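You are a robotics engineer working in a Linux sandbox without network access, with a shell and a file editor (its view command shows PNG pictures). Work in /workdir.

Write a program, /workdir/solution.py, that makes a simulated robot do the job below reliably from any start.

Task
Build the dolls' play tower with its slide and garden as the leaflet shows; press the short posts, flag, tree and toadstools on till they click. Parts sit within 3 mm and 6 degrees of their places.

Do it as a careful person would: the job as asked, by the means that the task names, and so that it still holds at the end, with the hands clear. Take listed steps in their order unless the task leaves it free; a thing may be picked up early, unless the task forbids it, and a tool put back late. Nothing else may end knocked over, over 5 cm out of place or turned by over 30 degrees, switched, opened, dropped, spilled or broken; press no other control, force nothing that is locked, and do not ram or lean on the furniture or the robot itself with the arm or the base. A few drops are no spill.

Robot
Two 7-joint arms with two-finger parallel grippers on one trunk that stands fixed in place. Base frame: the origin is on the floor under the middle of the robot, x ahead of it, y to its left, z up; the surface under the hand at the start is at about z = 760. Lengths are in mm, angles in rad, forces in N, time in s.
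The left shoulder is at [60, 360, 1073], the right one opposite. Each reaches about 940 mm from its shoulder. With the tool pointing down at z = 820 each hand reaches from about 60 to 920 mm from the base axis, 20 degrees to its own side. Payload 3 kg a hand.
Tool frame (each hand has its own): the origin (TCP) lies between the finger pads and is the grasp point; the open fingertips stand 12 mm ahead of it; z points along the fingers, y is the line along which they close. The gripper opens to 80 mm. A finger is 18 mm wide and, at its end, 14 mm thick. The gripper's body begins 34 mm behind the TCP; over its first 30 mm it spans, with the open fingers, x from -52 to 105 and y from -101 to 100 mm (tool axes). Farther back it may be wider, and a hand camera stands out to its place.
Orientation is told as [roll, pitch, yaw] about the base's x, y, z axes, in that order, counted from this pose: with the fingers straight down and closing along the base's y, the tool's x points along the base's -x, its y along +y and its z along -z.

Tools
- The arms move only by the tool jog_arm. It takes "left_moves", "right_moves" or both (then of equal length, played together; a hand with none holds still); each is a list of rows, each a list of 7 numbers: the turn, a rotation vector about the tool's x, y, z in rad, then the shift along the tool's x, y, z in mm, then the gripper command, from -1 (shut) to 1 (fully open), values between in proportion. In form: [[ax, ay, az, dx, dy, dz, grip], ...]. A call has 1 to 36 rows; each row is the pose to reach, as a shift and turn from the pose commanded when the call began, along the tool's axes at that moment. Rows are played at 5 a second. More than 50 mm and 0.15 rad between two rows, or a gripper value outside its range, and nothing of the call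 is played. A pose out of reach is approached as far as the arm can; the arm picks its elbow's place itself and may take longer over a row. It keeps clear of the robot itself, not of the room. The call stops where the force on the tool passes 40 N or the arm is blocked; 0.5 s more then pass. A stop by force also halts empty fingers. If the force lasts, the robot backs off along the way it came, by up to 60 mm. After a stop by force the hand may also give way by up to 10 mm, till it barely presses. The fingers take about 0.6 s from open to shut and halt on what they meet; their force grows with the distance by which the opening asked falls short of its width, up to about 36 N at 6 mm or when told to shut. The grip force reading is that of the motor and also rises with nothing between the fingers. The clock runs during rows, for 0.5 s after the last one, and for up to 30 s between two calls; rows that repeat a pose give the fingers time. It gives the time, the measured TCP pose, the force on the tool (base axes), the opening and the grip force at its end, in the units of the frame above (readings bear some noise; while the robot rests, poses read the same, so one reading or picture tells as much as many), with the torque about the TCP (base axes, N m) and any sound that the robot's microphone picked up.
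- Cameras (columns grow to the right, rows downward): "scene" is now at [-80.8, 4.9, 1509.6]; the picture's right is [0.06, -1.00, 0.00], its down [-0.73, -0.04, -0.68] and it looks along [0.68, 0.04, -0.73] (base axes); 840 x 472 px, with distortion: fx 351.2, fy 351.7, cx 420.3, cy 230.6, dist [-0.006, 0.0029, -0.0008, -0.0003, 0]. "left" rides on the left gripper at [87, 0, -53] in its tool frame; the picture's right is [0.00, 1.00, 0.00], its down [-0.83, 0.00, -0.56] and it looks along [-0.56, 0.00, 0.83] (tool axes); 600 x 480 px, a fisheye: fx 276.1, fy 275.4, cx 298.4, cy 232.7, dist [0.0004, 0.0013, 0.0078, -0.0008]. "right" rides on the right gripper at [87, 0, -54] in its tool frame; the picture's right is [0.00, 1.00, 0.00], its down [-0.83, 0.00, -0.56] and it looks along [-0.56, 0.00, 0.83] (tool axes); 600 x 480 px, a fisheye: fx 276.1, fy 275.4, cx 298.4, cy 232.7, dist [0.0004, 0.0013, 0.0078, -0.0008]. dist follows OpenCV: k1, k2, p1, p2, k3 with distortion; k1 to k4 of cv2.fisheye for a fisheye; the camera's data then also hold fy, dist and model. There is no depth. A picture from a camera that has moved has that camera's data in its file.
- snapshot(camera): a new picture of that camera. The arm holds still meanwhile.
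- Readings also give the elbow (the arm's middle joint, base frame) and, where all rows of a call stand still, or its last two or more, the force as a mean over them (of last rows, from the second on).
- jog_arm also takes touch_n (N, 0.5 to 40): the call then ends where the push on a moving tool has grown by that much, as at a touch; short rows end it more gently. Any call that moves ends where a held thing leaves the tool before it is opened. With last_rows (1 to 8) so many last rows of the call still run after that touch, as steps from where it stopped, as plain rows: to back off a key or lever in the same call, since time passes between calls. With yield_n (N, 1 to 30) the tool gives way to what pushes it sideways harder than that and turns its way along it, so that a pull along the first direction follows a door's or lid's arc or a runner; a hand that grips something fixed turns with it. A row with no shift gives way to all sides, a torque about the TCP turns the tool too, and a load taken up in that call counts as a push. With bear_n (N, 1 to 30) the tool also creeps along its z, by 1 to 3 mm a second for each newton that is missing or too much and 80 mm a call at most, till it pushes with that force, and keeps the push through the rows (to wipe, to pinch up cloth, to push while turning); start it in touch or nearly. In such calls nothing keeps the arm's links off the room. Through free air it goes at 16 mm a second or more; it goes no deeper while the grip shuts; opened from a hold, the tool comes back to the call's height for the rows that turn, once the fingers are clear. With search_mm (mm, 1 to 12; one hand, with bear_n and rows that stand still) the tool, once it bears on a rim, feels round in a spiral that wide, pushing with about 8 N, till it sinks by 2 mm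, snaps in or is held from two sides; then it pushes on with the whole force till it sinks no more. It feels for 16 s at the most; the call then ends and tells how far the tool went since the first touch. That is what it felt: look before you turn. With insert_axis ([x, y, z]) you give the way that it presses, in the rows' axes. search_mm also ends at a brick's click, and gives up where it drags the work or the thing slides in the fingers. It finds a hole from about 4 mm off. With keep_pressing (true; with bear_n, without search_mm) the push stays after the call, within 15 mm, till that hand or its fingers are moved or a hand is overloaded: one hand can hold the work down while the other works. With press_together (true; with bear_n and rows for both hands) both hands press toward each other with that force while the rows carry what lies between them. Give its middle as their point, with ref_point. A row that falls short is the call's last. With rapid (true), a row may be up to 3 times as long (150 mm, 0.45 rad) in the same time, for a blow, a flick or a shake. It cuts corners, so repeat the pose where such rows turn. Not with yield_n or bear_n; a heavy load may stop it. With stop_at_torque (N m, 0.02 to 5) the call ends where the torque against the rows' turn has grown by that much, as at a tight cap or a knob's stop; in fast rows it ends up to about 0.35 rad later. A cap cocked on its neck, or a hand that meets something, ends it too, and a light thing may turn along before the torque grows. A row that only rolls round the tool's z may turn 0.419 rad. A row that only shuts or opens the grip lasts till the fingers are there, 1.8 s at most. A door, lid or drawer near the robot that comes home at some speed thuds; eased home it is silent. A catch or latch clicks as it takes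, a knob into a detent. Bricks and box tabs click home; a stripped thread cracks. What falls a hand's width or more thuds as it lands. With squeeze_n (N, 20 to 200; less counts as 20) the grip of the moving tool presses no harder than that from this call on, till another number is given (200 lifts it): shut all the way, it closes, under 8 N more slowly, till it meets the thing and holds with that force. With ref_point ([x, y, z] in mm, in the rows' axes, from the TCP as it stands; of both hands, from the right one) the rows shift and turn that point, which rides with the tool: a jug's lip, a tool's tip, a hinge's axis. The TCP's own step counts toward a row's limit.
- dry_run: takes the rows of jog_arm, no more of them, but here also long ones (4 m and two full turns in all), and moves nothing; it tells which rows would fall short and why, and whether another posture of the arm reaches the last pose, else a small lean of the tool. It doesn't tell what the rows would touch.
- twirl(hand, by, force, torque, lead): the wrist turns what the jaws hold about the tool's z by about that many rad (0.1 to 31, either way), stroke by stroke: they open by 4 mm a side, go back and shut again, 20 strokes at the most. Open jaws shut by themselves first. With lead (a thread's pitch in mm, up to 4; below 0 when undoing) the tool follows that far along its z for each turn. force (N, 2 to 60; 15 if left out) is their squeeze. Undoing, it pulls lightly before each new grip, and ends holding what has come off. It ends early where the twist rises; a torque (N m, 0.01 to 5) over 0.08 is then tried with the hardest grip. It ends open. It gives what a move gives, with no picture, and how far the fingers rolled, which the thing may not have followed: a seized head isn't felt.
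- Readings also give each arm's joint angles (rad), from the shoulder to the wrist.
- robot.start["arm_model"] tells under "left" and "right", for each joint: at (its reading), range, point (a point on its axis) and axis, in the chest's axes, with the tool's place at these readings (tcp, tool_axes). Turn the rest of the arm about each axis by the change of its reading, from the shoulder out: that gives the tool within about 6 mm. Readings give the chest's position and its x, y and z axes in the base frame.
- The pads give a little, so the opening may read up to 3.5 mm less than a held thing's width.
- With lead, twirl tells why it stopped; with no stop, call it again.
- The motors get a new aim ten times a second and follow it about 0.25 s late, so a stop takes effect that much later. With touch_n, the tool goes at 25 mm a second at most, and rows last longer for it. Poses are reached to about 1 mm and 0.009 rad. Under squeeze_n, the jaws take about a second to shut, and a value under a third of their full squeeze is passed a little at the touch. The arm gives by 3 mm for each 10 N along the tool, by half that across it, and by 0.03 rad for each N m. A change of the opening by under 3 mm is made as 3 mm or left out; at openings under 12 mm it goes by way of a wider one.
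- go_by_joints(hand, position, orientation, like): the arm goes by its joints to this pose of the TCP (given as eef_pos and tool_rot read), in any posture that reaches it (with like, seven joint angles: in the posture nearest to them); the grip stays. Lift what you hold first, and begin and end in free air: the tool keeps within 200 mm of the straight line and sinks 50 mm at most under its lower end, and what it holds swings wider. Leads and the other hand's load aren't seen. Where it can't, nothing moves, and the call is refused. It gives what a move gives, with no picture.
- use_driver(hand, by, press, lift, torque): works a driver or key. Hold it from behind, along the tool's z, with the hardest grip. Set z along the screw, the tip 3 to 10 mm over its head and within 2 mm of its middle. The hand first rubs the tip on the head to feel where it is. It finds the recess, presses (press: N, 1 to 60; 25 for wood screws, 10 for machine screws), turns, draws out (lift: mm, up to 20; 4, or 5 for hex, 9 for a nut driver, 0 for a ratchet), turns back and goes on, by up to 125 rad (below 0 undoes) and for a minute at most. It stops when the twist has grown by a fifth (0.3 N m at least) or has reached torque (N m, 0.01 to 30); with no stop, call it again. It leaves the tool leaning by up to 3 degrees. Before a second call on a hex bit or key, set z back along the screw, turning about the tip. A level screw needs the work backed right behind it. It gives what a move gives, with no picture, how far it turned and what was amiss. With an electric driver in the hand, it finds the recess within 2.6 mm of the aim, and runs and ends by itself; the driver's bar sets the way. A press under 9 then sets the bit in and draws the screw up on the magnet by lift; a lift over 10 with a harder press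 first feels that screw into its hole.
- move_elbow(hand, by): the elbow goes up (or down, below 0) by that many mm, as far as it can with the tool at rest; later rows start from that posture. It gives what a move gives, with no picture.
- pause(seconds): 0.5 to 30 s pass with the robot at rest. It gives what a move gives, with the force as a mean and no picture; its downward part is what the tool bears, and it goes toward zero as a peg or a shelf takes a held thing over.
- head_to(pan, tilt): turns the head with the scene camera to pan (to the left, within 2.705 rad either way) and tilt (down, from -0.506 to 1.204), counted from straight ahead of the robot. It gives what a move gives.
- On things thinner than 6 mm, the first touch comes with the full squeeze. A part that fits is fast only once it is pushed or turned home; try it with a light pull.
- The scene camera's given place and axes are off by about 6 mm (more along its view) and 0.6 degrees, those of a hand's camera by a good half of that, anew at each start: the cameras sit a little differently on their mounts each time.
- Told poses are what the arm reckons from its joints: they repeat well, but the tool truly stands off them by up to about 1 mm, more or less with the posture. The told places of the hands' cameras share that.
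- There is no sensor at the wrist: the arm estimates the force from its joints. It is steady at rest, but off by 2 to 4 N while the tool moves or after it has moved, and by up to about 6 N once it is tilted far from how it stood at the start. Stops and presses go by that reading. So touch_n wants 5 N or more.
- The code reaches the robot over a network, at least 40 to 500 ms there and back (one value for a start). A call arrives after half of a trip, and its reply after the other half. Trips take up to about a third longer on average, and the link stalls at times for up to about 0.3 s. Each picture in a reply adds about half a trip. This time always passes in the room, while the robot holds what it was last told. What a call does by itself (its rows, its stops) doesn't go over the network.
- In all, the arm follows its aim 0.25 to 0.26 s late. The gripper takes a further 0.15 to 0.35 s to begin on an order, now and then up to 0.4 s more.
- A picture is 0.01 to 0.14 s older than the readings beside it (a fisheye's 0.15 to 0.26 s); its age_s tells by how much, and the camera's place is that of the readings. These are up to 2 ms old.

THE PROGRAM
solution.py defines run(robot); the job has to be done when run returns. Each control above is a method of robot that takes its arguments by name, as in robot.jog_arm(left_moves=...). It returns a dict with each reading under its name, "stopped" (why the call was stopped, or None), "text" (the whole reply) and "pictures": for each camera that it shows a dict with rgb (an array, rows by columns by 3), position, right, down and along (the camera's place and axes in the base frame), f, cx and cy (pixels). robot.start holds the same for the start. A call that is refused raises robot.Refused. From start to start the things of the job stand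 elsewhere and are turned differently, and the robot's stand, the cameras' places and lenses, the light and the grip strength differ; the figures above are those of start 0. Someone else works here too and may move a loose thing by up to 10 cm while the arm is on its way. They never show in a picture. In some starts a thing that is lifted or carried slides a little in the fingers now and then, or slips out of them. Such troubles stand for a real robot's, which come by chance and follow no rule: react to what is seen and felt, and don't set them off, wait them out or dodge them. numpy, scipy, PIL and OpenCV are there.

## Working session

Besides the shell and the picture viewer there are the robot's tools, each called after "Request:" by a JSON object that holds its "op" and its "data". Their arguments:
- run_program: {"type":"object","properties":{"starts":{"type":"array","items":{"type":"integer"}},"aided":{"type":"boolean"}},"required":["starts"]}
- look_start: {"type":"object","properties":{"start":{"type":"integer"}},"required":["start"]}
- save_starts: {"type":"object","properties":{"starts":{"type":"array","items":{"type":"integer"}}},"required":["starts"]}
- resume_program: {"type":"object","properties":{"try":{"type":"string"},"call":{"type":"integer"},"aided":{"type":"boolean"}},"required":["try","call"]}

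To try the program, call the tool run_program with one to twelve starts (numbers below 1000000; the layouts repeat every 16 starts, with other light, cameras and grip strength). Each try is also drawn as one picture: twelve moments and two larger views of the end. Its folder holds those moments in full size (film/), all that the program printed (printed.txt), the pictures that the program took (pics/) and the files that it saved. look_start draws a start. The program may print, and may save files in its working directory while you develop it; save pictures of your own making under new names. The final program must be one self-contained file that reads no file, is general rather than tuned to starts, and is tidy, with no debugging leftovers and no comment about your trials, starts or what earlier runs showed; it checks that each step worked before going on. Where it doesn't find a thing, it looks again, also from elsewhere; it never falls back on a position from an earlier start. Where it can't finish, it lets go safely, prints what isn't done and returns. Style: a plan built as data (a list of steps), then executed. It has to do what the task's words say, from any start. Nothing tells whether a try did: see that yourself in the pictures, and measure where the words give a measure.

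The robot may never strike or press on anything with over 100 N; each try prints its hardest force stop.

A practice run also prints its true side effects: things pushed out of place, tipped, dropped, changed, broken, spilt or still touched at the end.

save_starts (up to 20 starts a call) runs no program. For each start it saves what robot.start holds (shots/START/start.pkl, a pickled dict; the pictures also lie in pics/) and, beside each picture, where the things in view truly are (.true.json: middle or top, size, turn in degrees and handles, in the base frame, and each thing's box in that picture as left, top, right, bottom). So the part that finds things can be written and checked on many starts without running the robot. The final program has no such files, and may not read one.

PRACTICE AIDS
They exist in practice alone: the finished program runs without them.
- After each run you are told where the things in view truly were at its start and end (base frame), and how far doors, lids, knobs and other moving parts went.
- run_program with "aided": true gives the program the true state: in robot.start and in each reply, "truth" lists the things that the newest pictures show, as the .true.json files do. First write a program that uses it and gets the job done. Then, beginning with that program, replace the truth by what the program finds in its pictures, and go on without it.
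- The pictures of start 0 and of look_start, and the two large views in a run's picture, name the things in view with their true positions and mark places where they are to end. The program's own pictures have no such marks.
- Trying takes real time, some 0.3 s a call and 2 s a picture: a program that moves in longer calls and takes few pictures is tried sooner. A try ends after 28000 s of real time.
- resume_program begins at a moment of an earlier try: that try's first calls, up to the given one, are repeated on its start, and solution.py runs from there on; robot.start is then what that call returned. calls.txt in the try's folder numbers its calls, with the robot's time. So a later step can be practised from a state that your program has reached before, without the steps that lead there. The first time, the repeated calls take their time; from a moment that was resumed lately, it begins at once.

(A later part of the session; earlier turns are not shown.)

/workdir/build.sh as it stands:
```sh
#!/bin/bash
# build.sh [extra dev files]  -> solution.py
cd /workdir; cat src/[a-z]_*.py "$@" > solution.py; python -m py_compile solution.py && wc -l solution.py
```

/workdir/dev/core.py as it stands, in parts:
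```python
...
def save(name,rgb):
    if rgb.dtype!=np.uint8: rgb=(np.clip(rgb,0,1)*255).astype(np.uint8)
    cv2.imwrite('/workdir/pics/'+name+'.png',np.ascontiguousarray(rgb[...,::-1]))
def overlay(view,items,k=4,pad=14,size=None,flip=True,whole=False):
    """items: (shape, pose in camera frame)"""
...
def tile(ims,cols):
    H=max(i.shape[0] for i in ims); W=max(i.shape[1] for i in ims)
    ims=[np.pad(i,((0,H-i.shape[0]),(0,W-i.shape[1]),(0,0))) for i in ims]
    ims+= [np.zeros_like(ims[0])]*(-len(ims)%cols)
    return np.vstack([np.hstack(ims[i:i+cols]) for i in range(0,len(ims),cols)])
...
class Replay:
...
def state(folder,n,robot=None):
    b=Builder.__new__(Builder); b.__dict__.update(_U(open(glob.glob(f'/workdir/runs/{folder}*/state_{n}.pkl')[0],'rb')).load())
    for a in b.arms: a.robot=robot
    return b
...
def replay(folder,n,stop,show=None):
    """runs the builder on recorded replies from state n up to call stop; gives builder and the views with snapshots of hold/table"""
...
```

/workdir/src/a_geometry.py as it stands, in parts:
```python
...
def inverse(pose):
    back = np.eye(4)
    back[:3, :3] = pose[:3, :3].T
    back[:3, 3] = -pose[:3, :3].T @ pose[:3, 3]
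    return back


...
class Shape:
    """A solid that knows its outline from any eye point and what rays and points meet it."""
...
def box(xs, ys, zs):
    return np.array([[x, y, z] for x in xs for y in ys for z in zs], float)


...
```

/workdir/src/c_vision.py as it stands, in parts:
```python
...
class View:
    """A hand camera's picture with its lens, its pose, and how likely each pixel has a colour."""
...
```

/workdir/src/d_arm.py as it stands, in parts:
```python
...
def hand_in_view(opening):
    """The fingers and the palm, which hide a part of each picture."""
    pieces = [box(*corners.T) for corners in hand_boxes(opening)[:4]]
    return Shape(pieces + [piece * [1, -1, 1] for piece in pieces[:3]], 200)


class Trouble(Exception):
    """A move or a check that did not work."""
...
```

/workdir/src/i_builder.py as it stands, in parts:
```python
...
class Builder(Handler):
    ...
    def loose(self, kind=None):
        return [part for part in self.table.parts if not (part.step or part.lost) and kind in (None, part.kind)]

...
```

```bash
                best.cost = bound = cost + move.cost + onward.cost
        return best

    def next_move(self, step):
        """The move that does the step, or one that makes way for it."""
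        table, best, bound = self.table, None, WORST_COST
        seat = table.seat(step)
        for part in self.loose(step.kind):
            move = Planner(table, part).transfer(self.arms, part, seat, step.travel, bound)
            if move:
                best, bound, move.step = move, move.cost, step
        bound -= DETOUR_COST
        for part in self.loose(step.kind) if bound > 0 else []:
            move = self.set_aside(part, bound)
            if move:
                best, bound = move, move.cost
            for other in self.loose():
                if other is not part and min(distance(other.pose, part.pose), distance(other.pose, seat)) < 140:
                    freed = Planner(table, part, other).transfer(self.arms, part, seat, step.travel, bound)
                    move = freed and self.set_aside(other, bound - freed.cost, part.pose)
                    if move:
                        best, bound = move, move.cost + freed.cost
        if not best:
            raise Trouble("no hand can bring the part to its place")
        return best

    def onward_move(self, step):
        """The move that brings the held part to its seat or else aside, in the grip that it has now, or None."""
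        table, hold = self.table, self.hold
        part, best, bound = hold.part, None, WORST_COST
        goals = [(DETOUR_COST + 6 + cost, stand, None) for cost, stand in table.stands(part) if hold.setbacks < 4]
        if part.kind is step.kind and hold.setbacks < 3:
            goals.insert(0, (0.0, table.seat(step), step))
        planner, grip = Planner(table, part), replace(hold.grip, tool=inverse(hold.inside))
        for cost, goal, its_step in goals:
            put = planner.reach(hold.arm, grip, part.kind, goal, LIFT + (step.travel if its_step else 0), bound - cost)
            if put:
                bound = cost + put.cost
                best = Move(part, None, put, bound, its_step)
        return best

    def find_lost(self, kind):
        """Looks once for each thing that has gone missing, and again for those that are needed now."""
        for thing in self.table.things[::-1]:
            needed = thing.kind is PLATE or (thing.kind is kind and not self.loose(kind))
            if thing.lost and (thing.kind is PLATE or not self.hold) and thing.searches < (3 if needed else 1):
                self.find(thing)
        if self.table.plate.lost or not self.loose(kind):
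            raise Trouble("the part is not to be found")

    def advance(self, step):
        """Does the next thing that the step needs."""
        self.find_lost(step.kind)
        seated = [part for part in self.loose(step.kind) if self.table.sits(part, step)]
        if self.hold:
            move = self.onward_move(step)
            trace("=>", move and move.step and move.step.name, move and round(move.cost, 1))
            self.place(move) if move else self.lay_down()
        elif not seated:
            move = self.next_move(step)
            trace("==", move.part.kind.name, move.step and move.step.name, move.take.arm.name, round(math.acos(-move.take.tool[2, 2]) / DEG), round(math.acos(-move.put.tool[2, 2]) / DEG), move.take.grip.pinch.point, round(move.cost, 1))
            self.pick(move.part, move.take)
            self.lift()
            self.place(move)
        else:
            part = seated[0]
            for _ in range(2):
                if step.clicks and not part.clicked:
                    self.press_home(part, step)
            part.step, part.pose = step, aligned(part.kind, self.table.seat(step), part.pose)
        self.aim = None

    def carry_out(self, step):
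        for _ in range(ATTEMPTS):
            if step not in self.open_steps():
                return
            try:
                self.advance(step)
            except Trouble as trouble:
                print(f"{step.name}: {trouble}")
                trace("TROUBLE", trouble)
                with suppress(Trouble):
                    self.recover(trouble)
        if step in self.open_steps():
            raise Trouble(f"{step.name} did not work")

    def inspect(self):
        """Looks at the tower from all round and opens again the steps whose parts are out of place and free."""
        table = self.table
        middle = table.plate.middle + 70 * UP
        views = self.look_round(self.nearest_arm(middle), middle, FINAL_VIEWS)
        with suppress(Changed):
            self.measure_plate(views)
        hosts = {step.host for step in PLAN}
        for part in table.parts:
            step, pose = part.step, part.pose
            if not self.measure_seated(views, part, step) and part.kind not in hosts:
                part.step = None
            else:
                part.pose, part.lost = pose, False

    def finish(self):
        """Lets go of what is held and takes the hands clear."""
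        with suppress(Trouble):
            if self.hold:
                self.lay_down()
        for arm in sorted(self.arms, key=lambda arm: -abs(arm.pose[1, 3])):
            with suppress(Trouble):
                self.park(arm)


def run(robot):
    builder = Builder(robot)
    try:
        builder.prepare()
        for _ in range(2):
            for step in PLAN:
                builder.carry_out(step)
            builder.inspect()
            if not builder.open_steps():
                break
    except Trouble as trouble:
        print(f"Stopped: {trouble}")
    builder.finish()
    undone = [step.name for step in builder.open_steps()]
    print(f"Not done: {', '.join(undone)}" if undone else "The play tower is built.")
E
python - <<'E'
def sub(f,a,b):
    s=open(f).read(); assert a in s,(f,a); open(f,'w').write(s.replace(a,b,1))
sub('/workdir/src/a_geometry.py',"from dataclasses import dataclass, field","from contextlib import suppress\nfrom dataclasses import dataclass, field, replace")
sub('/workdir/src/b_models.py',"TRAY_FLOOR, PLATE_TOP = 4.0, 8.0","TRAY_FLOOR, PLATE_TOP, HOLDER_DEPTH = 4.0, 8.0, 11.0")
sub('/workdir/src/g_survey.py','''    def find(self, thing):''','''    def prepare(self):
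        """Surveys the table, afresh if the views do not agree."""
        for attempts_left in (2, 1, 0):
            try:
                return self.survey()
            except Trouble as trouble:
                if not attempts_left:
                    raise
                print(f"survey: {trouble}")
                self.table = Table()

    def find(self, thing):''')
sub('/workdir/dev/rec.py',"Builder.survey=lambda","Builder.prepare=lambda")
E
cd dev; cat synth.py; python - <<'E'
from core import *
for k,_ in KIT: print(k.name,[(round(lean(r)/DEG),round(r[2,3],1)) for r in k.rests])
E
grep -h "^\[[0-9]*\] \(left\|right\) \[" ../runs/*/trace.txt
```

```text
from core import *
def synth(s):
    tr=truth(s); T=Table()
    def P(t,flip=0,dx=0): return shift(t['centre'][0],t['centre'][1],t['foot_top_z'][0])@turn(z=t['yaw']*DEG+flip)@shift(dx)
    T.plate=Thing(PLATE,P(tr['tower lawn plate'][0]))
    d=P(tr['tower deck'][0])@turn(z=np.pi/2); sp=P(tr['toy sandpit'][0])@turn(z=np.pi/2); d[2,3]=sp[2,3]=760
    T.trays=[Thing(TRAY,d@shift(23,-30)),Thing(TRAY,sp@shift(-42,45))]
    add=lambda k,p:T.parts.append(Thing(k,p))
    add(DECK,d@shift(z=12)); add(ROOF,d@shift(138,-2,4)); add(RAILING,d@shift(0,-94,5)); add(RAILING,d@shift(138,-94,5))
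    for y in(36,-8,-52,-96): add(SHORT_POST,d@shift(-133,y,5)); add(TALL_POST,d@shift(-88,y,4))
    add(SANDPIT,sp@shift(z=4)); add(LADDER,P(tr['toy ladder'][0],np.pi,-1.8)); add(SLIDE,P(tr['slide chute'][0]))
    add(TRUNK,sp@shift(-90,2,5)); add(CROWN,sp@shift(-89,91,4)); add(FLAG,sp@shift(-175,-2.5,4)@turn(z=-np.pi/2))
    add(TOADSTOOL,sp@shift(-175,48,4)); add(TOADSTOOL,sp@shift(-175,106,4))
    g=level_grid(56.).reshape(-1,3)+UP*760
    T.bare_spots=g[(T.beyond_work(g)<0)&(np.abs(g[:,1])<330)&(np.min([b.outside(g) for b in T.trays+[T.plate]],0)>68)&(g[:,0]>330)]
    T.holders=[(p.kind,p.pose) for p in T.parts if not p.kind.stands]
    c=np.stack(np.meshgrid(np.arange(-150,-60,8.),np.arange(-183,-85,8.),np.arange(16,180,8.)),-1).reshape(-1,3)
    c=c[np.abs(c[:,0]+112)<55-c[:,2]/5]
    T.clutter=apply(sp,c).astype(np.float32)
    st=pickle.load(open(f'/workdir/shots/{s}/start.pkl','rb')); b=Builder(FakeRobot(st)); b.table=T
    return b
if __name__=='__main__':
  for s in map(int,sys.argv[1:]):
    b=synth(s); T=b.table; print('start',s,T.plate.pose[:2,3],round(heading(T.plate.pose)/DEG))
    for st in PLAN:
      for _ in range(4):
        t=time.time()
        try: m=b.next_move(st)
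        except Trouble:
            p=b.loose(st.kind)[0]; print(' ',st.name,'NONE',f'{time.time()-t:.1f}s'); p.step=st; p.pose=T.plate.pose@st.seat; break
        p=m.part; pl=Planner(T,p); g=m.take.grip
        print(f' {st.name if m.step else "ASIDE "+p.kind.name:13s}{m.take.arm.name[0]} c{m.cost:5.1f} tilt{tilt_of(g):4d} g{g.cost:4.1f} | '+' | '.join(f'c{r.cost:4.1f} spin{r.arm.spin(r.tool)/DEG:5.0f} str{r.arm.stretch(r.tool):4.0f} room{pl.room(r.arm,r.tool,g.opening,True)[0]:5.1f},{pl.room(r.arm,r.tool,g.opening,True)[1]:3.0f} ov{pl.overhang(r.tool,g.opening):3.0f}' for r in(m.take,m.put)),f'{time.time()-t:.1f}s','' if m.step else m.put.part[:2,3])
        p.step=m.step; p.pose=m.put.part
        if m.step: break
roof [(139, np.float64(46.5)), (0, np.float64(-0.0))]
deck [(180, np.float64(8.5)), (0, np.float64(-0.0))]
slide [(75, np.float64(45.1)), (0, np.float64(-0.0)), (90, np.float64(25.0)), (148, np.float64(44.8)), (90, np.float64(25.0))]
ladder [(76, np.float64(10.7)), (90, np.float64(24.0)), (148, np.float64(72.2)), (0, np.float64(-0.0)), (90, np.float64(24.0)), (109, np.float64(24.9))]
crown [(89, np.float64(22.4)), (114, np.float64(32.3)), (52, np.float64(6.7)), (0, np.float64(-0.0)), (180, np.float64(46.2))]
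sandpit [(0, np.float64(-0.0)), (90, np.float64(22.0)), (180, np.float64(18.0))]
short post [(90, np.float64(7.9)), (0, np.float64(-0.0))]
tall post [(91, np.float64(8.7)), (0, np.float64(-0.0))]
toadstool [(67, np.float64(7.8)), (145, np.float64(27.6)), (0, np.float64(-0.0)), (180, np.float64(29.3))]
trunk [(92, np.float64(9.9)), (0, np.float64(-0.0))]
flag [(103, np.float64(10.8)), (90, np.float64(7.7)), (103, np.float64(10.8)), (90, np.float64(7.7)), (0, np.float64(-0.0)), (103, np.float64(10.7))]
railing [(89, np.float64(2.8)), (0, np.float64(-0.0)), (90, np.float64(28.0)), (180, np.float64(42.5))]
[17] left [ 1.28  2.71 -0.11] 0.91
[38] right [ 2.55 -2.11 -1.02] 0.91
[17] left [0.   4.1  3.79] 0.89
[38] right [ 4.59  0.7  -1.26] 0.94
```

```bash
cd /workdir; python - <<'E'
def sub(f,a,b):
    s=open(f).read(); assert a in s,(f,a); open(f,'w').write(s.replace(a,b,1))
sub('/workdir/src/i_builder.py',"""        if self.table.plate.lost or not self.loose(kind):
            raise Trouble("the part is not to be found")
""","""        if self.table.plate.lost or not (self.hold or self.loose(kind)):
            raise Trouble("what is needed is not to be found")
""")
E
./build.sh dev/rec.py; cd dev; timeout 500 python synth.py 7 | cut -c1-70
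```

```text
2073 solution.py
start 7 [614. -60.] -175
 ASIDE ladder r c  1.4 tilt   0 g 0.0 | c 0.1 spin  -84 str 621 room  
 sandpit      r c  3.1 tilt   0 g 1.2 | c 1.7 spin -182 str 622 room  
 short post 1 l c  0.2 tilt  -8 g 0.1 | c 0.1 spin   59 str 449 room  
 short post 2 r c  1.1 tilt -24 g 0.9 | c 0.2 spin   22 str 568 room  
 short post 3 r c  1.5 tilt -24 g 0.9 | c 0.6 spin   42 str 609 room  
 short post 4 l c  1.4 tilt -16 g 0.4 | c 1.0 spin   32 str 377 room  
 deck         l c  0.3 tilt   0 g 0.0 | c 0.2 spin -164 str 570 room  
 ladder       r c  0.5 tilt   0 g 0.0 | c 0.1 spin   42 str 326 room 2
 slide        r c  2.8 tilt  -8 g 0.1 | c 2.6 spin  -89 str 707 room 2
 railing 1    l c  0.3 tilt   0 g 0.0 | c 0.1 spin -159 str 586 room 1
 railing 2    l c  2.2 tilt -16 g 0.4 | c 1.8 spin   20 str 668 room  
 tall post 1  r c  0.1 tilt   0 g 0.0 | c 0.1 spin  -48 str 637 room 1
 tall post 2  r c  0.2 tilt   0 g 0.0 | c 0.2 spin   -1 str 667 room  
 tall post 3  l c  0.1 tilt   0 g 0.0 | c 0.1 spin  -29 str 474 room  
 tall post 4  l c  0.2 tilt   0 g 0.0 | c 0.2 spin   86 str 464 room 2
 roof         l c  0.5 tilt  -8 g 0.1 | c 0.4 spin   11 str 666 room 2
 trunk        r c  0.1 tilt   0 g 0.0 | c 0.1 spin   73 str 530 room 2
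 flag         r c  0.7 tilt   0 g 0.0 | c 0.1 spin   87 str 451 room 1
 toadstool 1  l c  4.2 tilt -32 g 2.2 | c 1.1 spin   14 str 683 room  
 toadstool 2  l c  3.2 tilt -24 g 1.5 | c 1.2 spin   46 str 665 room  
 crown        r c  0.1 tilt   0 g 0.0 | c 0.1 spin  -69 str 536 room 2
```

Request:
{"op": "run_program", "data": {"starts": [0,7,4,9]}}

```text
start 0: the program ran to its end; ended at 1053 s after 385 calls; force stops 0; side effects: none; picture: runs/015_start0/film.png
truly, at the start (base frame, mm): tower lawn plate middle [542.0, 108.0, 770.0], turned -3.0 degrees; toy sandpit middle [704.0, -189.0, 773.0], turned -91.0 degrees; tall post middle [550.0, 404.0, 808.0], turned -90.0 degrees; tall post middle [550.0, 360.0, 808.0], turned -90.0 degrees; tall post middle [550.0, 316.0, 808.0], turned -90.0 degrees; tall post middle [550.0, 272.0, 808.0], turned -90.0 degrees; tower deck middle [638.0, 368.0, 776.0], turned -90.0 degrees; slide chute middle [796.0, -147.0, 804.0], turned -91.0 degrees; toy ladder middle [707.0, -99.0, 804.0], turned 89.0 degrees; toy railing middle [638.0, 274.0, 787.0], turned 0.0 degrees; toy railing middle [776.0, 274.0, 787.0], turned 0.0 degrees; tower roof middle [776.0, 366.0, 794.0], turned -90.0 degrees; short post middle [505.0, 404.0, 804.0], turned -90.0 degrees; short post middle [505.0, 360.0, 804.0], turned -90.0 degrees; short post middle [505.0, 316.0, 804.0], turned -90.0 degrees; short post middle [505.0, 272.0, 804.0], turned -90.0 degrees
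truly, at the end (base frame, mm): tower lawn plate middle [544.0, 108.0, 770.0], turned -4.0 degrees; toy sandpit middle [508.0, 132.0, 777.0], turned 176.0 degrees; tall post middle [551.0, 408.0, 808.0], turned -90.0 degrees; tall post middle [551.0, 364.0, 808.0], turned -90.0 degrees; tall post middle [550.0, 320.0, 808.0], turned -90.0 degrees; tall post middle [550.0, 276.0, 808.0], turned -90.0 degrees; tower deck middle [508.0, 133.0, 829.0], turned 86.0 degrees; slide chute middle [609.0, 125.0, 808.0], turned -4.0 degrees; toy ladder middle [445.0, 138.0, 808.0], turned 176.0 degrees; toy railing middle [505.0, 90.0, 847.0], turned 177.0 degrees; toy railing middle [364.0, 328.0, 763.0], turned -3.0 degrees; tower roof middle [777.0, 368.0, 794.0], turned -90.0 degrees; short post middle [545.0, 90.0, 809.0], turned -110.0 degrees; short post middle [551.0, 170.0, 809.0], turned -124.0 degrees; short post middle [465.0, 96.0, 809.0], turned -155.0 degrees; toy flag middle [529.0, -197.0, 784.0], turned -91.0 degrees
sandpit: not where it was: ladder
short post 3: not where it was: railing
short post 4: not where it was: railing
deck: not where it was: railing
slide: not where it was: railing
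railing 2: the railing does not show clearly
railing 2: the hand met something
railing 2: the hand met something
railing 2: the hand met something
railing 2: the part does not go in
railing 2: no hand can bring the part to its place
railing 2: no hand can bring the part to its place
railing 2: no hand can bring the part to its place
railing 2: no hand can bring the part to its place
railing 2: no hand can bring the part to its place
railing 2: no hand can bring the part to its place
railing 2: no hand can bring the part to its place
railing 2: no hand can bring the part to its place
railing 2: no hand can bring the part to its place
railing 2: no hand can bring the part to its place
Stopped: railing 2 did not work
Not done: railing 2, tall post 1, tall post 2, tall post 3, tall post 4, roof, trunk, flag, toadstool 1, toadstool 2, crown
calls 385 real s 1308 cpu s 394

start 7: the program ran to its end; ended at 1531 s after 595 calls; force stops 0; side effects: none; picture: runs/015_start7/film.png
truly, at the start (base frame, mm): tower lawn plate middle [614.0, -60.0, 770.0], turned -175.0 degrees; toy sandpit middle [765.0, -348.0, 773.0], turned -87.0 degrees; tall post middle [600.0, 254.0, 808.0], turned -90.0 degrees; tall post middle [600.0, 210.0, 808.0], turned -90.0 degrees; tall post middle [600.0, 166.0, 808.0], turned -90.0 degrees; tall post middle [600.0, 122.0, 808.0], turned -90.0 degrees; tower deck middle [688.0, 218.0, 776.0], turned -90.0 degrees; slide chute middle [852.0, -298.0, 804.0], turned -87.0 degrees; toy ladder middle [760.0, -257.0, 804.0], turned 93.0 degrees; toy railing middle [688.0, 124.0, 787.0], turned 0.0 degrees; toy railing middle [826.0, 124.0, 787.0], turned 0.0 degrees; tower roof middle [826.0, 216.0, 794.0], turned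 -90.0 degrees; short post middle [555.0, 254.0, 804.0], turned -90.0 degrees; short post middle [555.0, 210.0, 804.0], turned -90.0 degrees; short post middle [555.0, 166.0, 804.0], turned -90.0 degrees; short post middle [555.0, 122.0, 804.0], turned -90.0 degrees
truly, at the end (base frame, mm): tower lawn plate middle [613.0, -60.0, 770.0], turned -174.0 degrees; toy sandpit middle [653.0, -78.0, 777.0], turned 96.0 degrees; tall post middle [618.0, -122.0, 878.0], turned 163.0 degrees; tall post middle [609.0, -42.0, 878.0], turned 167.0 degrees; tall post middle [689.0, -33.0, 878.0], turned -52.0 degrees; tall post middle [698.0, -113.0, 878.0], turned -162.0 degrees; tower deck middle [653.0, -78.0, 829.0], turned 96.0 degrees; slide chute middle [552.0, -89.0, 808.0], turned -174.0 degrees; toy ladder middle [716.0, -72.0, 808.0], turned 6.0 degrees; toy railing middle [648.0, -36.0, 847.0], turned -174.0 degrees; toy railing middle [658.0, -121.0, 852.0], turned 4.0 degrees; tower roof middle [653.0, -78.0, 944.0], turned -84.0 degrees; short post middle [618.0, -122.0, 809.0], turned -143.0 degrees; short post middle [609.0, -42.0, 809.0], turned -67.0 degrees; short post middle [698.0, -113.0, 809.0], turned -113.0 degrees; short post middle [689.0, -34.0, 809.0], turned -128.0 degrees
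sandpit: not where it was: crown
short post 1: not where it was: deck
flag: the part does not go in
flag: the part does not go in
flag: the part does not go in
flag: the part has slid, so that the hand has no room
crown: no hand can bring the part to its place
crown: no hand can bring the part to its place
crown: no hand can bring the part to its place
crown: no hand can bring the part to its place
crown: no hand can bring the part to its place
crown: no hand can bring the part to its place
crown: no hand can bring the part to its place
crown: no hand can bring the part to its place
crown: no hand can bring the part to its place
crown: no hand can bring the part to its place
crown: no hand can bring the part to its place
crown: no hand can bring the part to its place
crown: no hand can bring the part to its place
crown: no hand can bring the part to its place
crown: no hand can bring the part to its place
crown: no hand can bring the part to its place
Stopped: crown did not work
Not done: crown
calls 595 real s 1787 cpu s 148

start 4: the program ran to its end; ended at 1896 s after 756 calls; force stops 0; side effects: none; picture: runs/015_start4/film.png
truly, at the start (base frame, mm): tower lawn plate middle [630.0, -60.0, 770.0], turned -90.0 degrees; toy sandpit middle [758.0, -362.0, 773.0], turned -91.0 degrees; tall post middle [600.0, 254.0, 808.0], turned -90.0 degrees; tall post middle [600.0, 210.0, 808.0], turned -90.0 degrees; tall post middle [600.0, 166.0, 808.0], turned -90.0 degrees; tall post middle [600.0, 122.0, 808.0], turned -90.0 degrees; tower deck middle [688.0, 218.0, 776.0], turned -90.0 degrees; slide chute middle [849.0, -319.0, 804.0], turned -91.0 degrees; toy ladder middle [760.0, -271.0, 804.0], turned 89.0 degrees; toy railing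 middle [688.0, 124.0, 787.0], turned 0.0 degrees; toy railing middle [826.0, 124.0, 787.0], turned 0.0 degrees; tower roof middle [826.0, 216.0, 794.0], turned -90.0 degrees; short post middle [555.0, 254.0, 804.0], turned -90.0 degrees; short post middle [555.0, 210.0, 804.0], turned -90.0 degrees; short post middle [555.0, 166.0, 804.0], turned -90.0 degrees; short post middle [555.0, 122.0, 804.0], turned -90.0 degrees
truly, at the end (base frame, mm): tower lawn plate middle [629.0, -66.0, 770.0], turned -88.0 degrees; toy sandpit middle [650.0, -27.0, 777.0], turned 91.0 degrees; tall post middle [691.0, -66.0, 878.0], turned -123.0 degrees; tall post middle [611.0, -69.0, 878.0], turned -76.0 degrees; tall post middle [689.0, 13.0, 878.0], turned -77.0 degrees; tall post middle [609.0, 11.0, 878.0], turned -124.0 degrees; tower deck middle [650.0, -28.0, 829.0], turned 91.0 degrees; slide chute middle [653.0, -129.0, 808.0], turned -88.0 degrees; toy ladder middle [649.0, 35.0, 808.0], turned 91.0 degrees; toy railing middle [693.0, -27.0, 847.0], turned 90.0 degrees; toy railing middle [607.0, -29.0, 847.0], turned 91.0 degrees; tower roof middle [650.0, -27.0, 944.0], turned -89.0 degrees; short post middle [689.0, 13.0, 809.0], turned -89.0 degrees; short post middle [611.0, -69.0, 809.0], turned -104.0 degrees; short post middle [609.0, 11.0, 809.0], turned -103.0 degrees; toy flag middle [650.0, -34.0, 985.0], turned -88.0 degrees
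short post 1: not where it was: tall post, tall post
ladder: not where it was: tall post
railing 1: the fingers shut to 0.0 mm
railing 1: the fingers shut to 0.0 mm
railing 1: the railing does not show clearly
trunk: the trunk does not sit in its place
flag: the part does not go in
flag: the part does not go in
flag: the arm fell short
toadstool 2: not where it was: toadstool
sandpit: what is needed is not to be found
sandpit: what is needed is not to be found
sandpit: what is needed is not to be found
sandpit: what is needed is not to be found
sandpit: what is needed is not to be found
sandpit: what is needed is not to be found
sandpit: what is needed is not to be found
sandpit: what is needed is not to be found
sandpit: what is needed is not to be found
sandpit: what is needed is not to be found
sandpit: what is needed is not to be found
sandpit: what is needed is not to be found
sandpit: what is needed is not to be found
sandpit: what is needed is not to be found
sandpit: what is needed is not to be found
sandpit: what is needed is not to be found
Stopped: sandpit did not work
Not done: sandpit
calls 756 real s 2097 cpu s 200

start 9: the program ran to its end; ended at 140 s after 52 calls; force stops 0; side effects: none; picture: runs/015_start9/film.png
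truly, at the start (base frame, mm): tower lawn plate middle [619.0, -10.0, 770.0], turned -167.0 degrees; toy sandpit middle [811.0, -303.0, 773.0], turned -89.0 degrees; tall post middle [648.0, 310.0, 808.0], turned -90.0 degrees; tall post middle [648.0, 266.0, 808.0], turned -90.0 degrees; tall post middle [648.0, 222.0, 808.0], turned -90.0 degrees; tall post middle [647.0, 178.0, 808.0], turned -90.0 degrees; tower deck middle [736.0, 273.0, 776.0], turned -90.0 degrees; slide chute middle [900.0, -258.0, 804.0], turned -89.0 degrees; toy ladder middle [810.0, -213.0, 804.0], turned 91.0 degrees; toy railing middle [735.0, 179.0, 787.0], turned 0.0 degrees; toy railing middle [873.0, 178.0, 787.0], turned 0.0 degrees; tower roof middle [874.0, 270.0, 794.0], turned -90.0 degrees; short post middle [603.0, 310.0, 804.0], turned -90.0 degrees; short post middle [603.0, 266.0, 804.0], turned -90.0 degrees; short post middle [603.0, 222.0, 804.0], turned -90.0 degrees; short post middle [602.0, 178.0, 804.0], turned -90.0 degrees
truly, at the end (base frame, mm): tower lawn plate middle [619.0, -10.0, 770.0], turned -167.0 degrees; toy sandpit middle [811.0, -303.0, 773.0], turned -89.0 degrees; tall post middle [648.0, 310.0, 808.0], turned -90.0 degrees; tall post middle [648.0, 266.0, 808.0], turned -90.0 degrees; tall post middle [648.0, 222.0, 808.0], turned -90.0 degrees; tall post middle [647.0, 178.0, 808.0], turned -90.0 degrees; tower deck middle [736.0, 273.0, 776.0], turned -90.0 degrees; slide chute middle [900.0, -258.0, 804.0], turned -89.0 degrees; toy ladder middle [810.0, -213.0, 804.0], turned 91.0 degrees; toy railing middle [735.0, 179.0, 787.0], turned 0.0 degrees; toy railing middle [873.0, 178.0, 787.0], turned 0.0 degrees; tower roof middle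 [874.0, 270.0, 794.0], turned -90.0 degrees; short post middle [603.0, 310.0, 804.0], turned -90.0 degrees; short post middle [603.0, 266.0, 804.0], turned -90.0 degrees; short post middle [603.0, 222.0, 804.0], turned -90.0 degrees; short post middle [602.0, 178.0, 804.0], turned -90.0 degrees
sandpit: no hand can bring the part to its place
sandpit: no hand can bring the part to its place
sandpit: no hand can bring the part to its place
sandpit: no hand can bring the part to its place
sandpit: no hand can bring the part to its place
sandpit: no hand can bring the part to its place
sandpit: no hand can bring the part to its place
sandpit: no hand can bring the part to its place
sandpit: no hand can bring the part to its place
sandpit: no hand can bring the part to its place
sandpit: no hand can bring the part to its place
sandpit: no hand can bring the part to its place
sandpit: no hand can bring the part to its place
sandpit: no hand can bring the part to its place
sandpit: no hand can bring the part to its place
sandpit: no hand can bring the part to its place
Stopped: sandpit did not work
Not done: sandpit, short post 1, short post 2, short post 3, short post 4, deck, ladder, slide, railing 1, railing 2, tall post 1, tall post 2, tall post 3, tall post 4, roof, trunk, flag, toadstool 1, toadstool 2, crown
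calls 52 real s 181 cpu s 60
```

```bash
cd /workdir/runs; cat 015_start9/trace.txt | head -8 | cut -c1-200; echo; grep -v "plate \[.*\] [01]\.[0-9]* [0-9]*$\|lined\|state\|heard" 015_start7/trace.txt | grep -n "==\|=>\|TROUBLE\|placed\|moved\|unsure\|search\|touched\|locate\|SLID\|short " | cut -c1-170 | cut -d: -f2- | head -90
```

```text
[22] left [-2.79 -0.1   0.69] 0.88
[43] right [ 0.04 -0.24  4.39] 0.88
[51] state sandpit
[51] TROUBLE no hand can bring the part to its place
[51] TROUBLE no hand can bring the part to its place
[51] TROUBLE no hand can bring the part to its place
[51] TROUBLE no hand can bring the part to its place
[51] TROUBLE no hand can bring the part to its place

[46] == ladder None right 0 0 (-2, 0, 58) 1.4
[63] == sandpit sandpit right 8 8 (-8, 0, 13) 6.9
[65] unsure crown 0.24 79 8
[65] TROUBLE not where it was: crown
[73] locate crown [ 670. -262.  765.] 0 0.78 368 [ 674. -282.  802.] 121 0.65 311 [ 670. -242.  772.] 52 0.67 315 [ 670. -262.  765.] 0 0.78 368 [ 668. -262.  815.] 17
[73] == sandpit sandpit right 0 0 (8, 0, 13) 11.4
[93] placed sandpit [ 1.94  0.38 -0.82] [-0.29  1.56 -0.05] 0.77 269 plate [613.61 -57.99 760.43]
[93] == short post short post 1 right 8 8 (0, 0, 50) 0.2
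[102] unsure deck 0.24 150 14
[102] TROUBLE not where it was: deck
[104] => short post 1 0.1
[119] placed short post 1 [-0.21 -0.07  0.24] [ 0.08 -0.55 -0.12] 0.89 236 plate [614.36 -57.9  760.78]
[126] locate deck [688. 218. 772.] 0 0.77 1142 [688. 217. 778.] 180 0.67 1004 [688. 217. 770.] 0 0.68 1006
[126] unsure tall post 0.4 92 6
[126] == short post short post 2 right 24 24 (0, 0, 50) 1.1
[137] hold [ 0.9  1.3 -0.1] [-0.8 -0.5 -0.1] 0.74 236 [ 0.   1.5 -1. ] [-1.3 -3.6 -0.4] 0.92 290 SLID
[137] unsure crown 0.43 135 8
[151] placed short post 2 [-0.12 -0.47 -0.04] [ 0.49 -0.34 -0.11] 0.88 271 plate [615.55 -57.9  760.33]
[151] == short post short post 3 right 24 24 (0, 0, 50) 1.6
[175] placed short post 3 [ 0.02 -0.55  0.27] [ 0.53  0.23 -0.03] 0.78 246 plate [615.72 -56.69 760.84]
[175] == short post short post 4 left 16 17 (0, 0, 50) 1.4
[185] unsure crown 0.43 157 12
[197] placed short post 4 [-0.21 -0.01  0.13] [-0.3  -0.58  0.01] 0.88 258 plate [616.86 -60.91 759.71]
[197] == deck deck left 0 0 (0, 34, 4) 0.3
[217] placed deck [ 1.14  0.24 -0.46] [0.19 0.71 0.3 ] 0.77 439 plate [615.8  -60.99 759.23]
[217] == ladder ladder right 0 1 (-2, 0, 58) 0.5
[227] unsure railing 0.42 310 9
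[237] search [-1.53 -0.37  0.77] stopped in row 2 (right hand): it sank and bears again, or is held from two sides; the commanded pose is now the measured one
[242] placed ladder [ 1.32 -0.27 -1.34] [0.4  1.39 0.2 ] 0.97 277 plate [615.01 -58.32 759.66]
[242] == slide slide right 13 1 (-34, -23.75, 69) 30.6
[251] hold [-1.6  0.2 -1.9] [ 0.2 -0.5  0.1] 0.69 250 [-0.2  0.3 -6.3] [-1.7  0.5 -0.8] 0.85 373 SLID
[255] hold [0.3 0.1 0.4] [-0.1  0.1 -0.2] 0.67 266 [-0.7  1.6  5.8] [ 0.7 -0.7  0.6] 0.92 396 SLID
[263] placed slide [0.98 0.11 1.35] [ 0.59  0.12 -0.14] 0.87 307 plate [616.39 -58.15 759.57]
[263] == railing railing 1 left 0 1 (0, 0, 33) 0.2
[285] search [-2.74 -1.77  2.23] stopped in row 2 (left hand): it sank and bears again, or is held from two sides; the commanded pose is now the measured one
[290] placed railing 1 [-0.25 -1.5   1.65] [ 0.85  0.01 -0.23] 0.88 373 plate [616.1  -61.23 759.14]
[290] == railing railing 2 left 16 17 (0, 0, 33) 2.1
[299] hold [-0.2 -0.6  0.1] [-0.   0.2  0.9] 0.39 96 [-2.6  0.3 -0.1] [-0.4 13.3  2.8] 0.48 133 SLID
[309] placed railing 2 [ 0.25 -1.66 -1.51] [ 1.36  0.09 -1.15] 0.7 290 plate [615.3  -60.13 759.97]
[309] == tall post tall post 1 left 0 1 (0, 0, 62) 0.0
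[327] placed tall post 1 [ 0.01 -1.05  1.44] [ 0.2  -0.25  0.07] 0.87 225 plate [615.19 -60.57 759.07]
[327] == tall post tall post 2 right 0 1 (0, 0, 62) 0.1
[330] unsure tall post 0.43 169 6
[348] placed tall post 2 [ 0.56 -1.33 -0.15] [0.77 0.24 0.21] 0.83 223 plate [615.03 -58.29 759.5 ]
[348] == tall post tall post 3 left 0 1 (0, 0, 62) 0.1
[370] placed tall post 3 [-0.27 -0.47  1.42] [ 0.1  -0.33  0.06] 0.84 237 plate [615.61 -60.16 759.52]
[370] == tall post tall post 4 left 0 1 (0, 0, 62) 0.2
[389] placed tall post 4 [-0.14 -1.31  0.43] [ 0.43 -0.22  0.36] 0.82 227 plate [615.43 -59.66 758.58]
[389] == roof roof left 8 8 (0, 0, 45) 0.5
[407] placed roof [ 0.63 -1.93  0.94] [ 0.82 -0.26 -0.13] 0.93 641 plate [615.06 -60.4  757.53]
[407] == trunk trunk right 8 8 (0, 0, 42) 0.2
[428] search [-0.8  -0.31  2.29] stopped in row 2 (right hand): it sank and bears again, or is held from two sides; the commanded pose is now the measured one
[432] placed trunk [-0.2   0.13  1.97] [ 0.83  0.36 -0.24] 0.76 184 plate [618.28 -56.94 759.44]
[432] == flag flag right 8 8 (0, 0, 9) 1.0
[452] search [-0.61 -0.74  8.04] None
[453] TROUBLE the part does not go in
[455] => flag 4.0
[457] hold [ 0.1 -0.1  0.1] [ 0.2 -0.2  0. ] 0.70 129 [ 1.7 -0.3 -1.2] [0.1 5.3 0.1] 0.82 152 SLID
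[467] search [-0.55 -0.77  7.16] None
[468] TROUBLE the part does not go in
[470] => flag 6.7
[483] search [-0.79 -0.17  7.32] None
[484] TROUBLE the part does not go in
[486] => None None
[496] locate flag [ 415. -194.  759.] 0 0.71 200 [ 415. -194.  759.] 0 0.71 200
[496] == flag flag left 0 1 (0, 0, 9) 0.6
[509] hold [-0.  -0.1  0. ] [0.1 0.1 0. ] 0.46 88 [-2.1  0.1 -0.3] [  0.2 -26.4   0.4] 0.57 105 SLID
[509] TROUBLE the part has slid, so that the hand has no room
[511] => None None
[522] locate flag [ 420. -197.  759.] 0 0.74 210 [ 420. -197.  759.] 0 0.55 152 [ 420. -197.  759.] 0 0.74 210 [ 420. -197.  759.] 0 0.55 152
[522] == flag flag left 0 1 (0, 0, 9) 0.6
[542] placed flag [ 0.11 -3.72 -0.25] [ 1.2   0.35 -3.96] 0.88 145 plate [615.98 -60.1  757.45]
[548] placed flag [ 0.43 -3.1  -1.29] [ 0.99  0.25 -1.09] 0.78 311 plate [616.39 -60.63 757.49]
[548] == toadstool toadstool 1 left 24 25 (0, 0, 19) 4.2
[550] unsure crown 0.39 160 12
[571] placed toadstool 1 [ 1.67  0.15 -1.66] [ 0.29  0.31 -0.02] 0.89 158 plate [613.5  -61.34 759.93]
[571] == toadstool toadstool 2 left 24 24 (0, 0, 19) 3.4
[573] unsure crown 0.39 187 9
[594] placed toadstool 2 [ 1.77  0.28 -1.34] [ 0.17  0.22 -0.08] 0.85 154 plate [612.68 -62.04 759.49]
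[594] TROUBLE no hand can bring the part to its place
[594] TROUBLE no hand can bring the part to its place
[594] TROUBLE no hand can bring the part to its place
[594] TROUBLE no hand can bring the part to its place
[594] TROUBLE no hand can bring the part to its place
[594] TROUBLE no hand can bring the part to its place
[594] TROUBLE no hand can bring the part to its place
[594] TROUBLE no hand can bring the part to its place
[594] TROUBLE no hand can bring the part to its place
[594] TROUBLE no hand can bring the part to its place
[594] TROUBLE no hand can bring the part to its place
```

View /workdir/runs/015_start4/film.png

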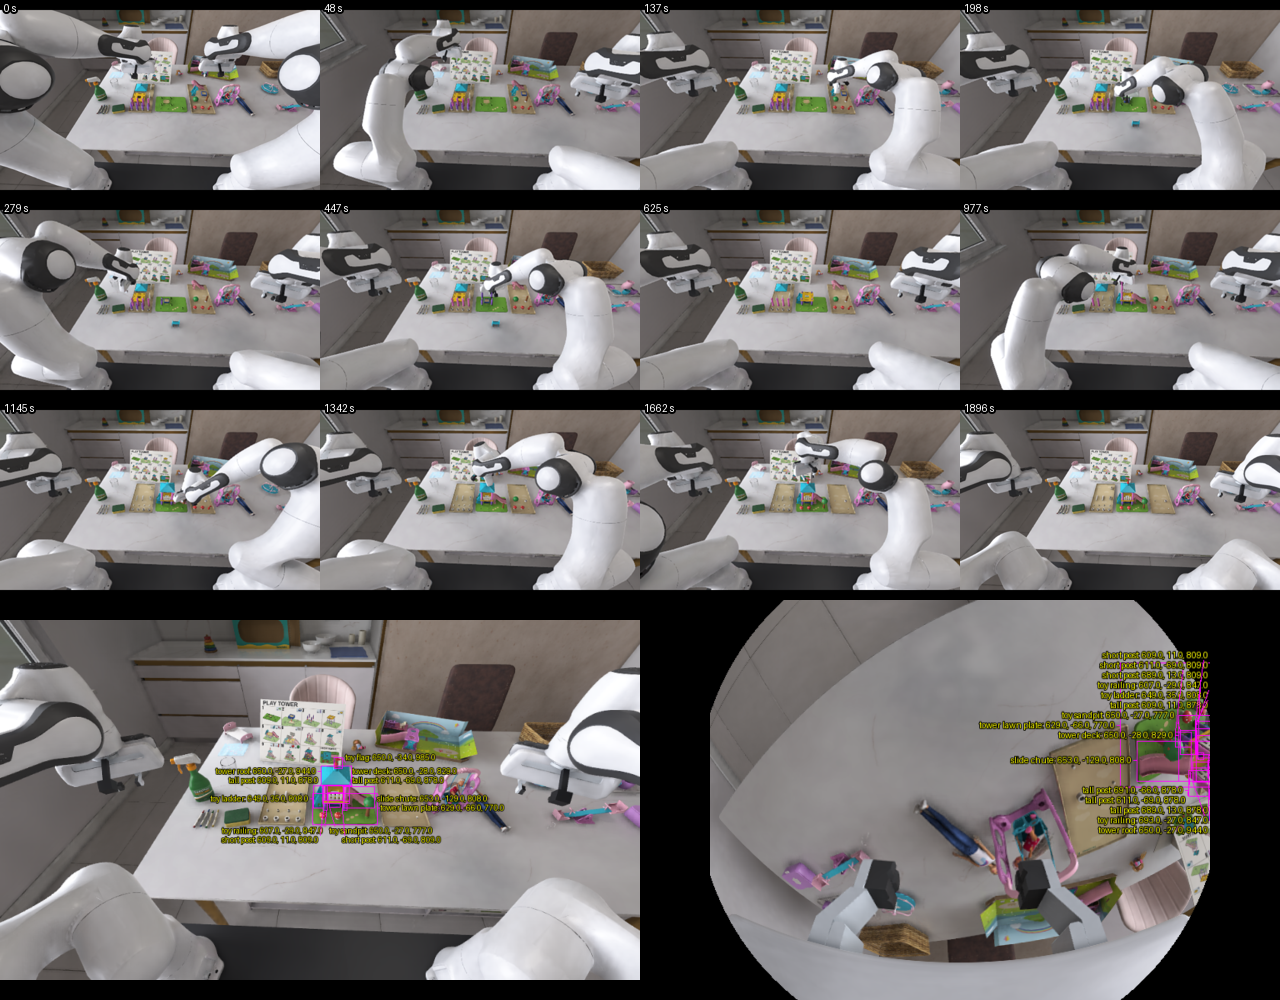

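```bash
cd /workdir/runs; t(){ awk -v a=$2 -v b=$3 '{n=substr($1,2)+0} n>=a&&n<=b' $1/trace.txt | sed 's/  */ /g; s/\[ /[/g' | cut -c1-130; }; t 015_start7 432 453; echo; t 015_start7 527 542; echo; grep -n "== flag" 015_start4/trace.txt; grep "placed" 015_start4/trace.txt | tail -20 | sed 's/  */ /g; s/\[ /[/g; s/plate.*//' 
```

```text
[432] plate [0.89 0.05 0.02] 0.96 557
[432] placed trunk [-0.2 0.13 1.97] [0.83 0.36 -0.24] 0.76 184 plate [618.28 -56.94 759.44]
[432] state flag
[432] == flag flag right 8 8 (0, 0, 9) 1.0
[436] part [-0.13 0.12 -0.09 -0. -0. -0.01] 0.86 316
[442] hold [1.9 1.5 0.8] [-0.5 0.2 0. ] 0.75 135 [4.6 1.1 -1. ] [-0.9 4.6 0.4] 0.82 157 
[442] plate [-0.02 0.01 -0.13] 0.98 233
[442] host [1.4 2.38 0.08] -0.1 0.82 494
[442] off [-0.36 2.94 59.16] 0.8
[444] hold [-0.1 -0. 0.1] [-0.2 0. 0.1] 0.78 141 [0.8 -0.2 -0.8] [-0.2 9. 0.2] 0.86 158 
[444] plate [0.24 0.04 -0.1 ] 0.97 497
[444] host [1.65 2.39 0.26] -0.1 0.72 915
[444] off [-0.03 -0.09 23.23] 0.4
[446] hold [-0.2 -0. 0.1] [-0.1 -0.1 0.1] 0.76 138 [2.9 0.2 -2.2] [0.5 4.1 -0.1] 0.81 153 
[446] plate [-0.03 -0.06 -0.03] 0.99 557
[446] host [1.65 2.51 0.47] 0.1 0.75 1028
[446] off [0.55 -0.11 12.43] 0.4
[448] lined [-0. -0. 12.34] 0.3
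[449] sunk [0.7 0.4 8.64] [-3. 0.4 -0.4]
[451] sunk [0.76 0.5 8.33] [-1.9 1.7 0.9]
[452] search [-0.61 -0.74 8.04] None
[453] sunk [-1.39 -0.24 8.25] [-0.4 1. 1.9]
[453] TROUBLE the part does not go in

[528] part [-0.37 0.19 -0.02 0. -0. -0.01] 0.96 298
[533] hold [0.8 -0.8 0.2] [0. -0. 0.] 0.49 89 [3.1 -0.7 -1.8] [-0. 2.9 0. ] 0.61 104 
[533] plate [-0.03 -0.01 -0.03] 0.94 293
[533] host [-1. 2.64 0.24] -0.3 0.84 509
[533] off [0.06 1.03 59.14] 0.4
[535] hold [-0. -0. 0.] [-0. -0. -0.] 0.47 89 [2.3 -0.1 -2.1] [-0.3 3. 0. ] 0.56 99 
[535] plate [0.18 -0.02 0.13] 0.94 612
[535] host [-0.97 3.01 0.24] -0.3 0.83 1072
[535] off [-0.41 -0.03 21.92] 0.3
[537] hold [-0.1 -0. -0. ] [-0. -0. -0.] 0.52 100 [2. -0. -1.9] [-0.3 2.3 -0. ] 0.59 102 
[537] plate [0.01 0.04 0.11] 0.91 628
[537] host [-0.87 2.96 0.28] -0.1 0.78 1004
[537] off [0.59 -0.25 12.51] 0.5
[538] lined [0.15 -0.07 12.33] 0.4
[539] heard snap
[539] sunk [0.24 -0.45 -1.17] [1.2 -0.8 2.9]
[542] plate [-0.02 -0.01 -0.06] 0.94 304
[542] placed flag [0.11 -3.72 -0.25] [1.2 0.35 -3.96] 0.88 145 plate [615.98 -60.1 757.45]

360:[497] == flag flag right 8 8 (0, 0, 9) 1.4
[634] placed roof [-1.33 -0.37 0.12] [0.68 0.11 -0.25] 0.79 1377 
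[634] placed deck [-0.63 -0.21 0.38] [0.1 -0.29 -0.22] 0.64 251 
[634] placed short post 3 [0.22 -0.09 0.66] [-0.07 -0.19 0.04] 0.76 79 
[634] placed short post 4 [-0.02 0.18 1.11] [0.12 -0.03 0.01] 0.79 39 
[634] placed short post 2 [-0.01 0.02 0. ] [0. 0. 0.] 0.37 6 
[634] placed short post 1 [-0.11 0.18 0.35] [0.06 0.02 -0. ] 0.6 52 
[634] placed tall post 4 [-0.38 0.23 -0.66] [-0.15 -0.09 0.03] 0.78 171 
[634] placed tall post 3 [-0.71 0.35 0.4 ] [-0.65 -0.18 -0.13] 0.79 295 
[634] placed tall post 1 [-0.68 0.18 0.8 ] [-0.1 0.05 0.05] 0.73 151 
[634] placed tall post 2 [-0.17 0.09 0.34] [0.04 0.18 -0.01] 0.63 43 
[634] placed railing 2 [-0.41 -0.56 0.93] [0.02 0.05 -0.77] 0.59 52 
[634] placed railing 1 [-0.4 0.05 0.87] [-0.07 0.4 -0.17] 0.76 270 
[634] placed slide [-0.03 0.34 0.5 ] [-0.19 -0.33 0.38] 0.61 304 
[634] placed ladder [0.15 -0.86 -0.47] [0.74 0.08 0.54] 0.73 230 
[634] placed crown [-0.73 -0.02 -0.01] [0.11 0.02 -0.38] 0.8 497 
[634] placed sandpit [0.29 -0.06 2.06] [-0.03 0.04 0.11] 0.28 19 
[634] placed toadstool 1 [-0.24 0.89 -1.05] [-0.11 0.02 -0.01] 0.65 116 
[634] placed toadstool 2 [-0.34 0.96 -0.25] [-0.09 -0.04 0.05] 0.66 162 
[634] placed trunk [-0.07 -0.24 1.28] [-0.11 -0.02 0.01] 0.39 78 
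[634] placed flag [-1.81 -0.63 -2.12] [0.61 -0.3 0.21] 0.61 313 
```

```bash
cd /workdir/dev; cat > t17.py <<'E'
from core import *
import builtins,core
core.trace=lambda *a:None
b,seen=replay('015_start7',432,447)
ks=sorted(seen)[-3:]; print(ks)
ims=[]
for k in ks[1:]:
    v,things=seen[k]; cam=inverse(v.pose)
    ims.append(overlay(v,[(kd.looks[0][0],cam@p) for kd,p in things if kd.name in('roof','flag')],size=(600,480),pad=5))
    ims.append(overlay(v,[(kd.looks[0][0],cam@p) for kd,p in things if kd.name in('flag',)],size=(600,480),pad=25))
save('v',tile(ims,2))
E
python t17.py
```

```text
[442, 444, 446]
```

View /workdir/pics/v.png

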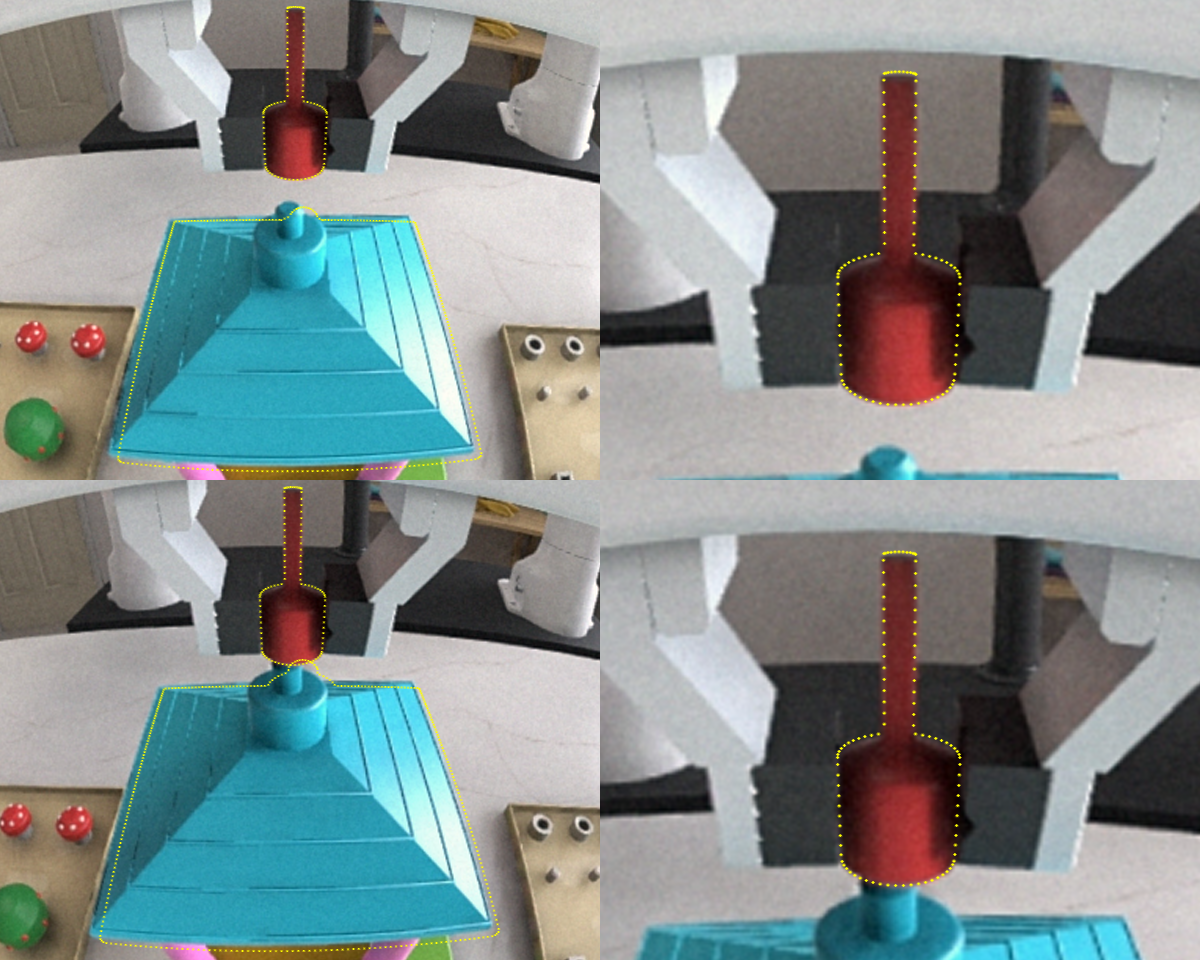

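```bash
cd /workdir/dev; cat > t18.py <<'E'
from core import *
def calviews(folder,side):
    R=Replay(folder); n0=min(int(f.split('state_')[1][:-4]) for f in glob.glob(f'/workdir/runs/{folder}*/state_*.pkl'))
    b=state(folder,n0); arm=[a for a in b.arms if a.name==side][0]; vs=[]
    for n,(nm,k,rep) in enumerate(R.log[:n0]):
        if nm=='snapshot' and k['camera']==side:
            p=rep['pictures'][side]; v=View({**p,'rgb':cv2.imdecode(p['rgb'],1)},arm); v.tool=v.told@inverse(arm.camera); v.hand=hand_in_view(80.); vs.append(v)
    return b,arm,vs
if __name__=='__main__':
    ims=[]
    for f,s in(('015_start4','left'),('015_start7','right')):
        b,arm,vs=calviews(f,s)
        for v in (vs[0],vs[3]):
            cam=inverse(v.pose)@v.tool
            pad=Shape([box((-9,9),(40,48),(-6,12))],1.5)
            ims.append(overlay(v,[(pad,cam)],size=(400,400),pad=22))
    save('v',tile(ims,4))
E
python t18.py
```

```text
(no output)
```

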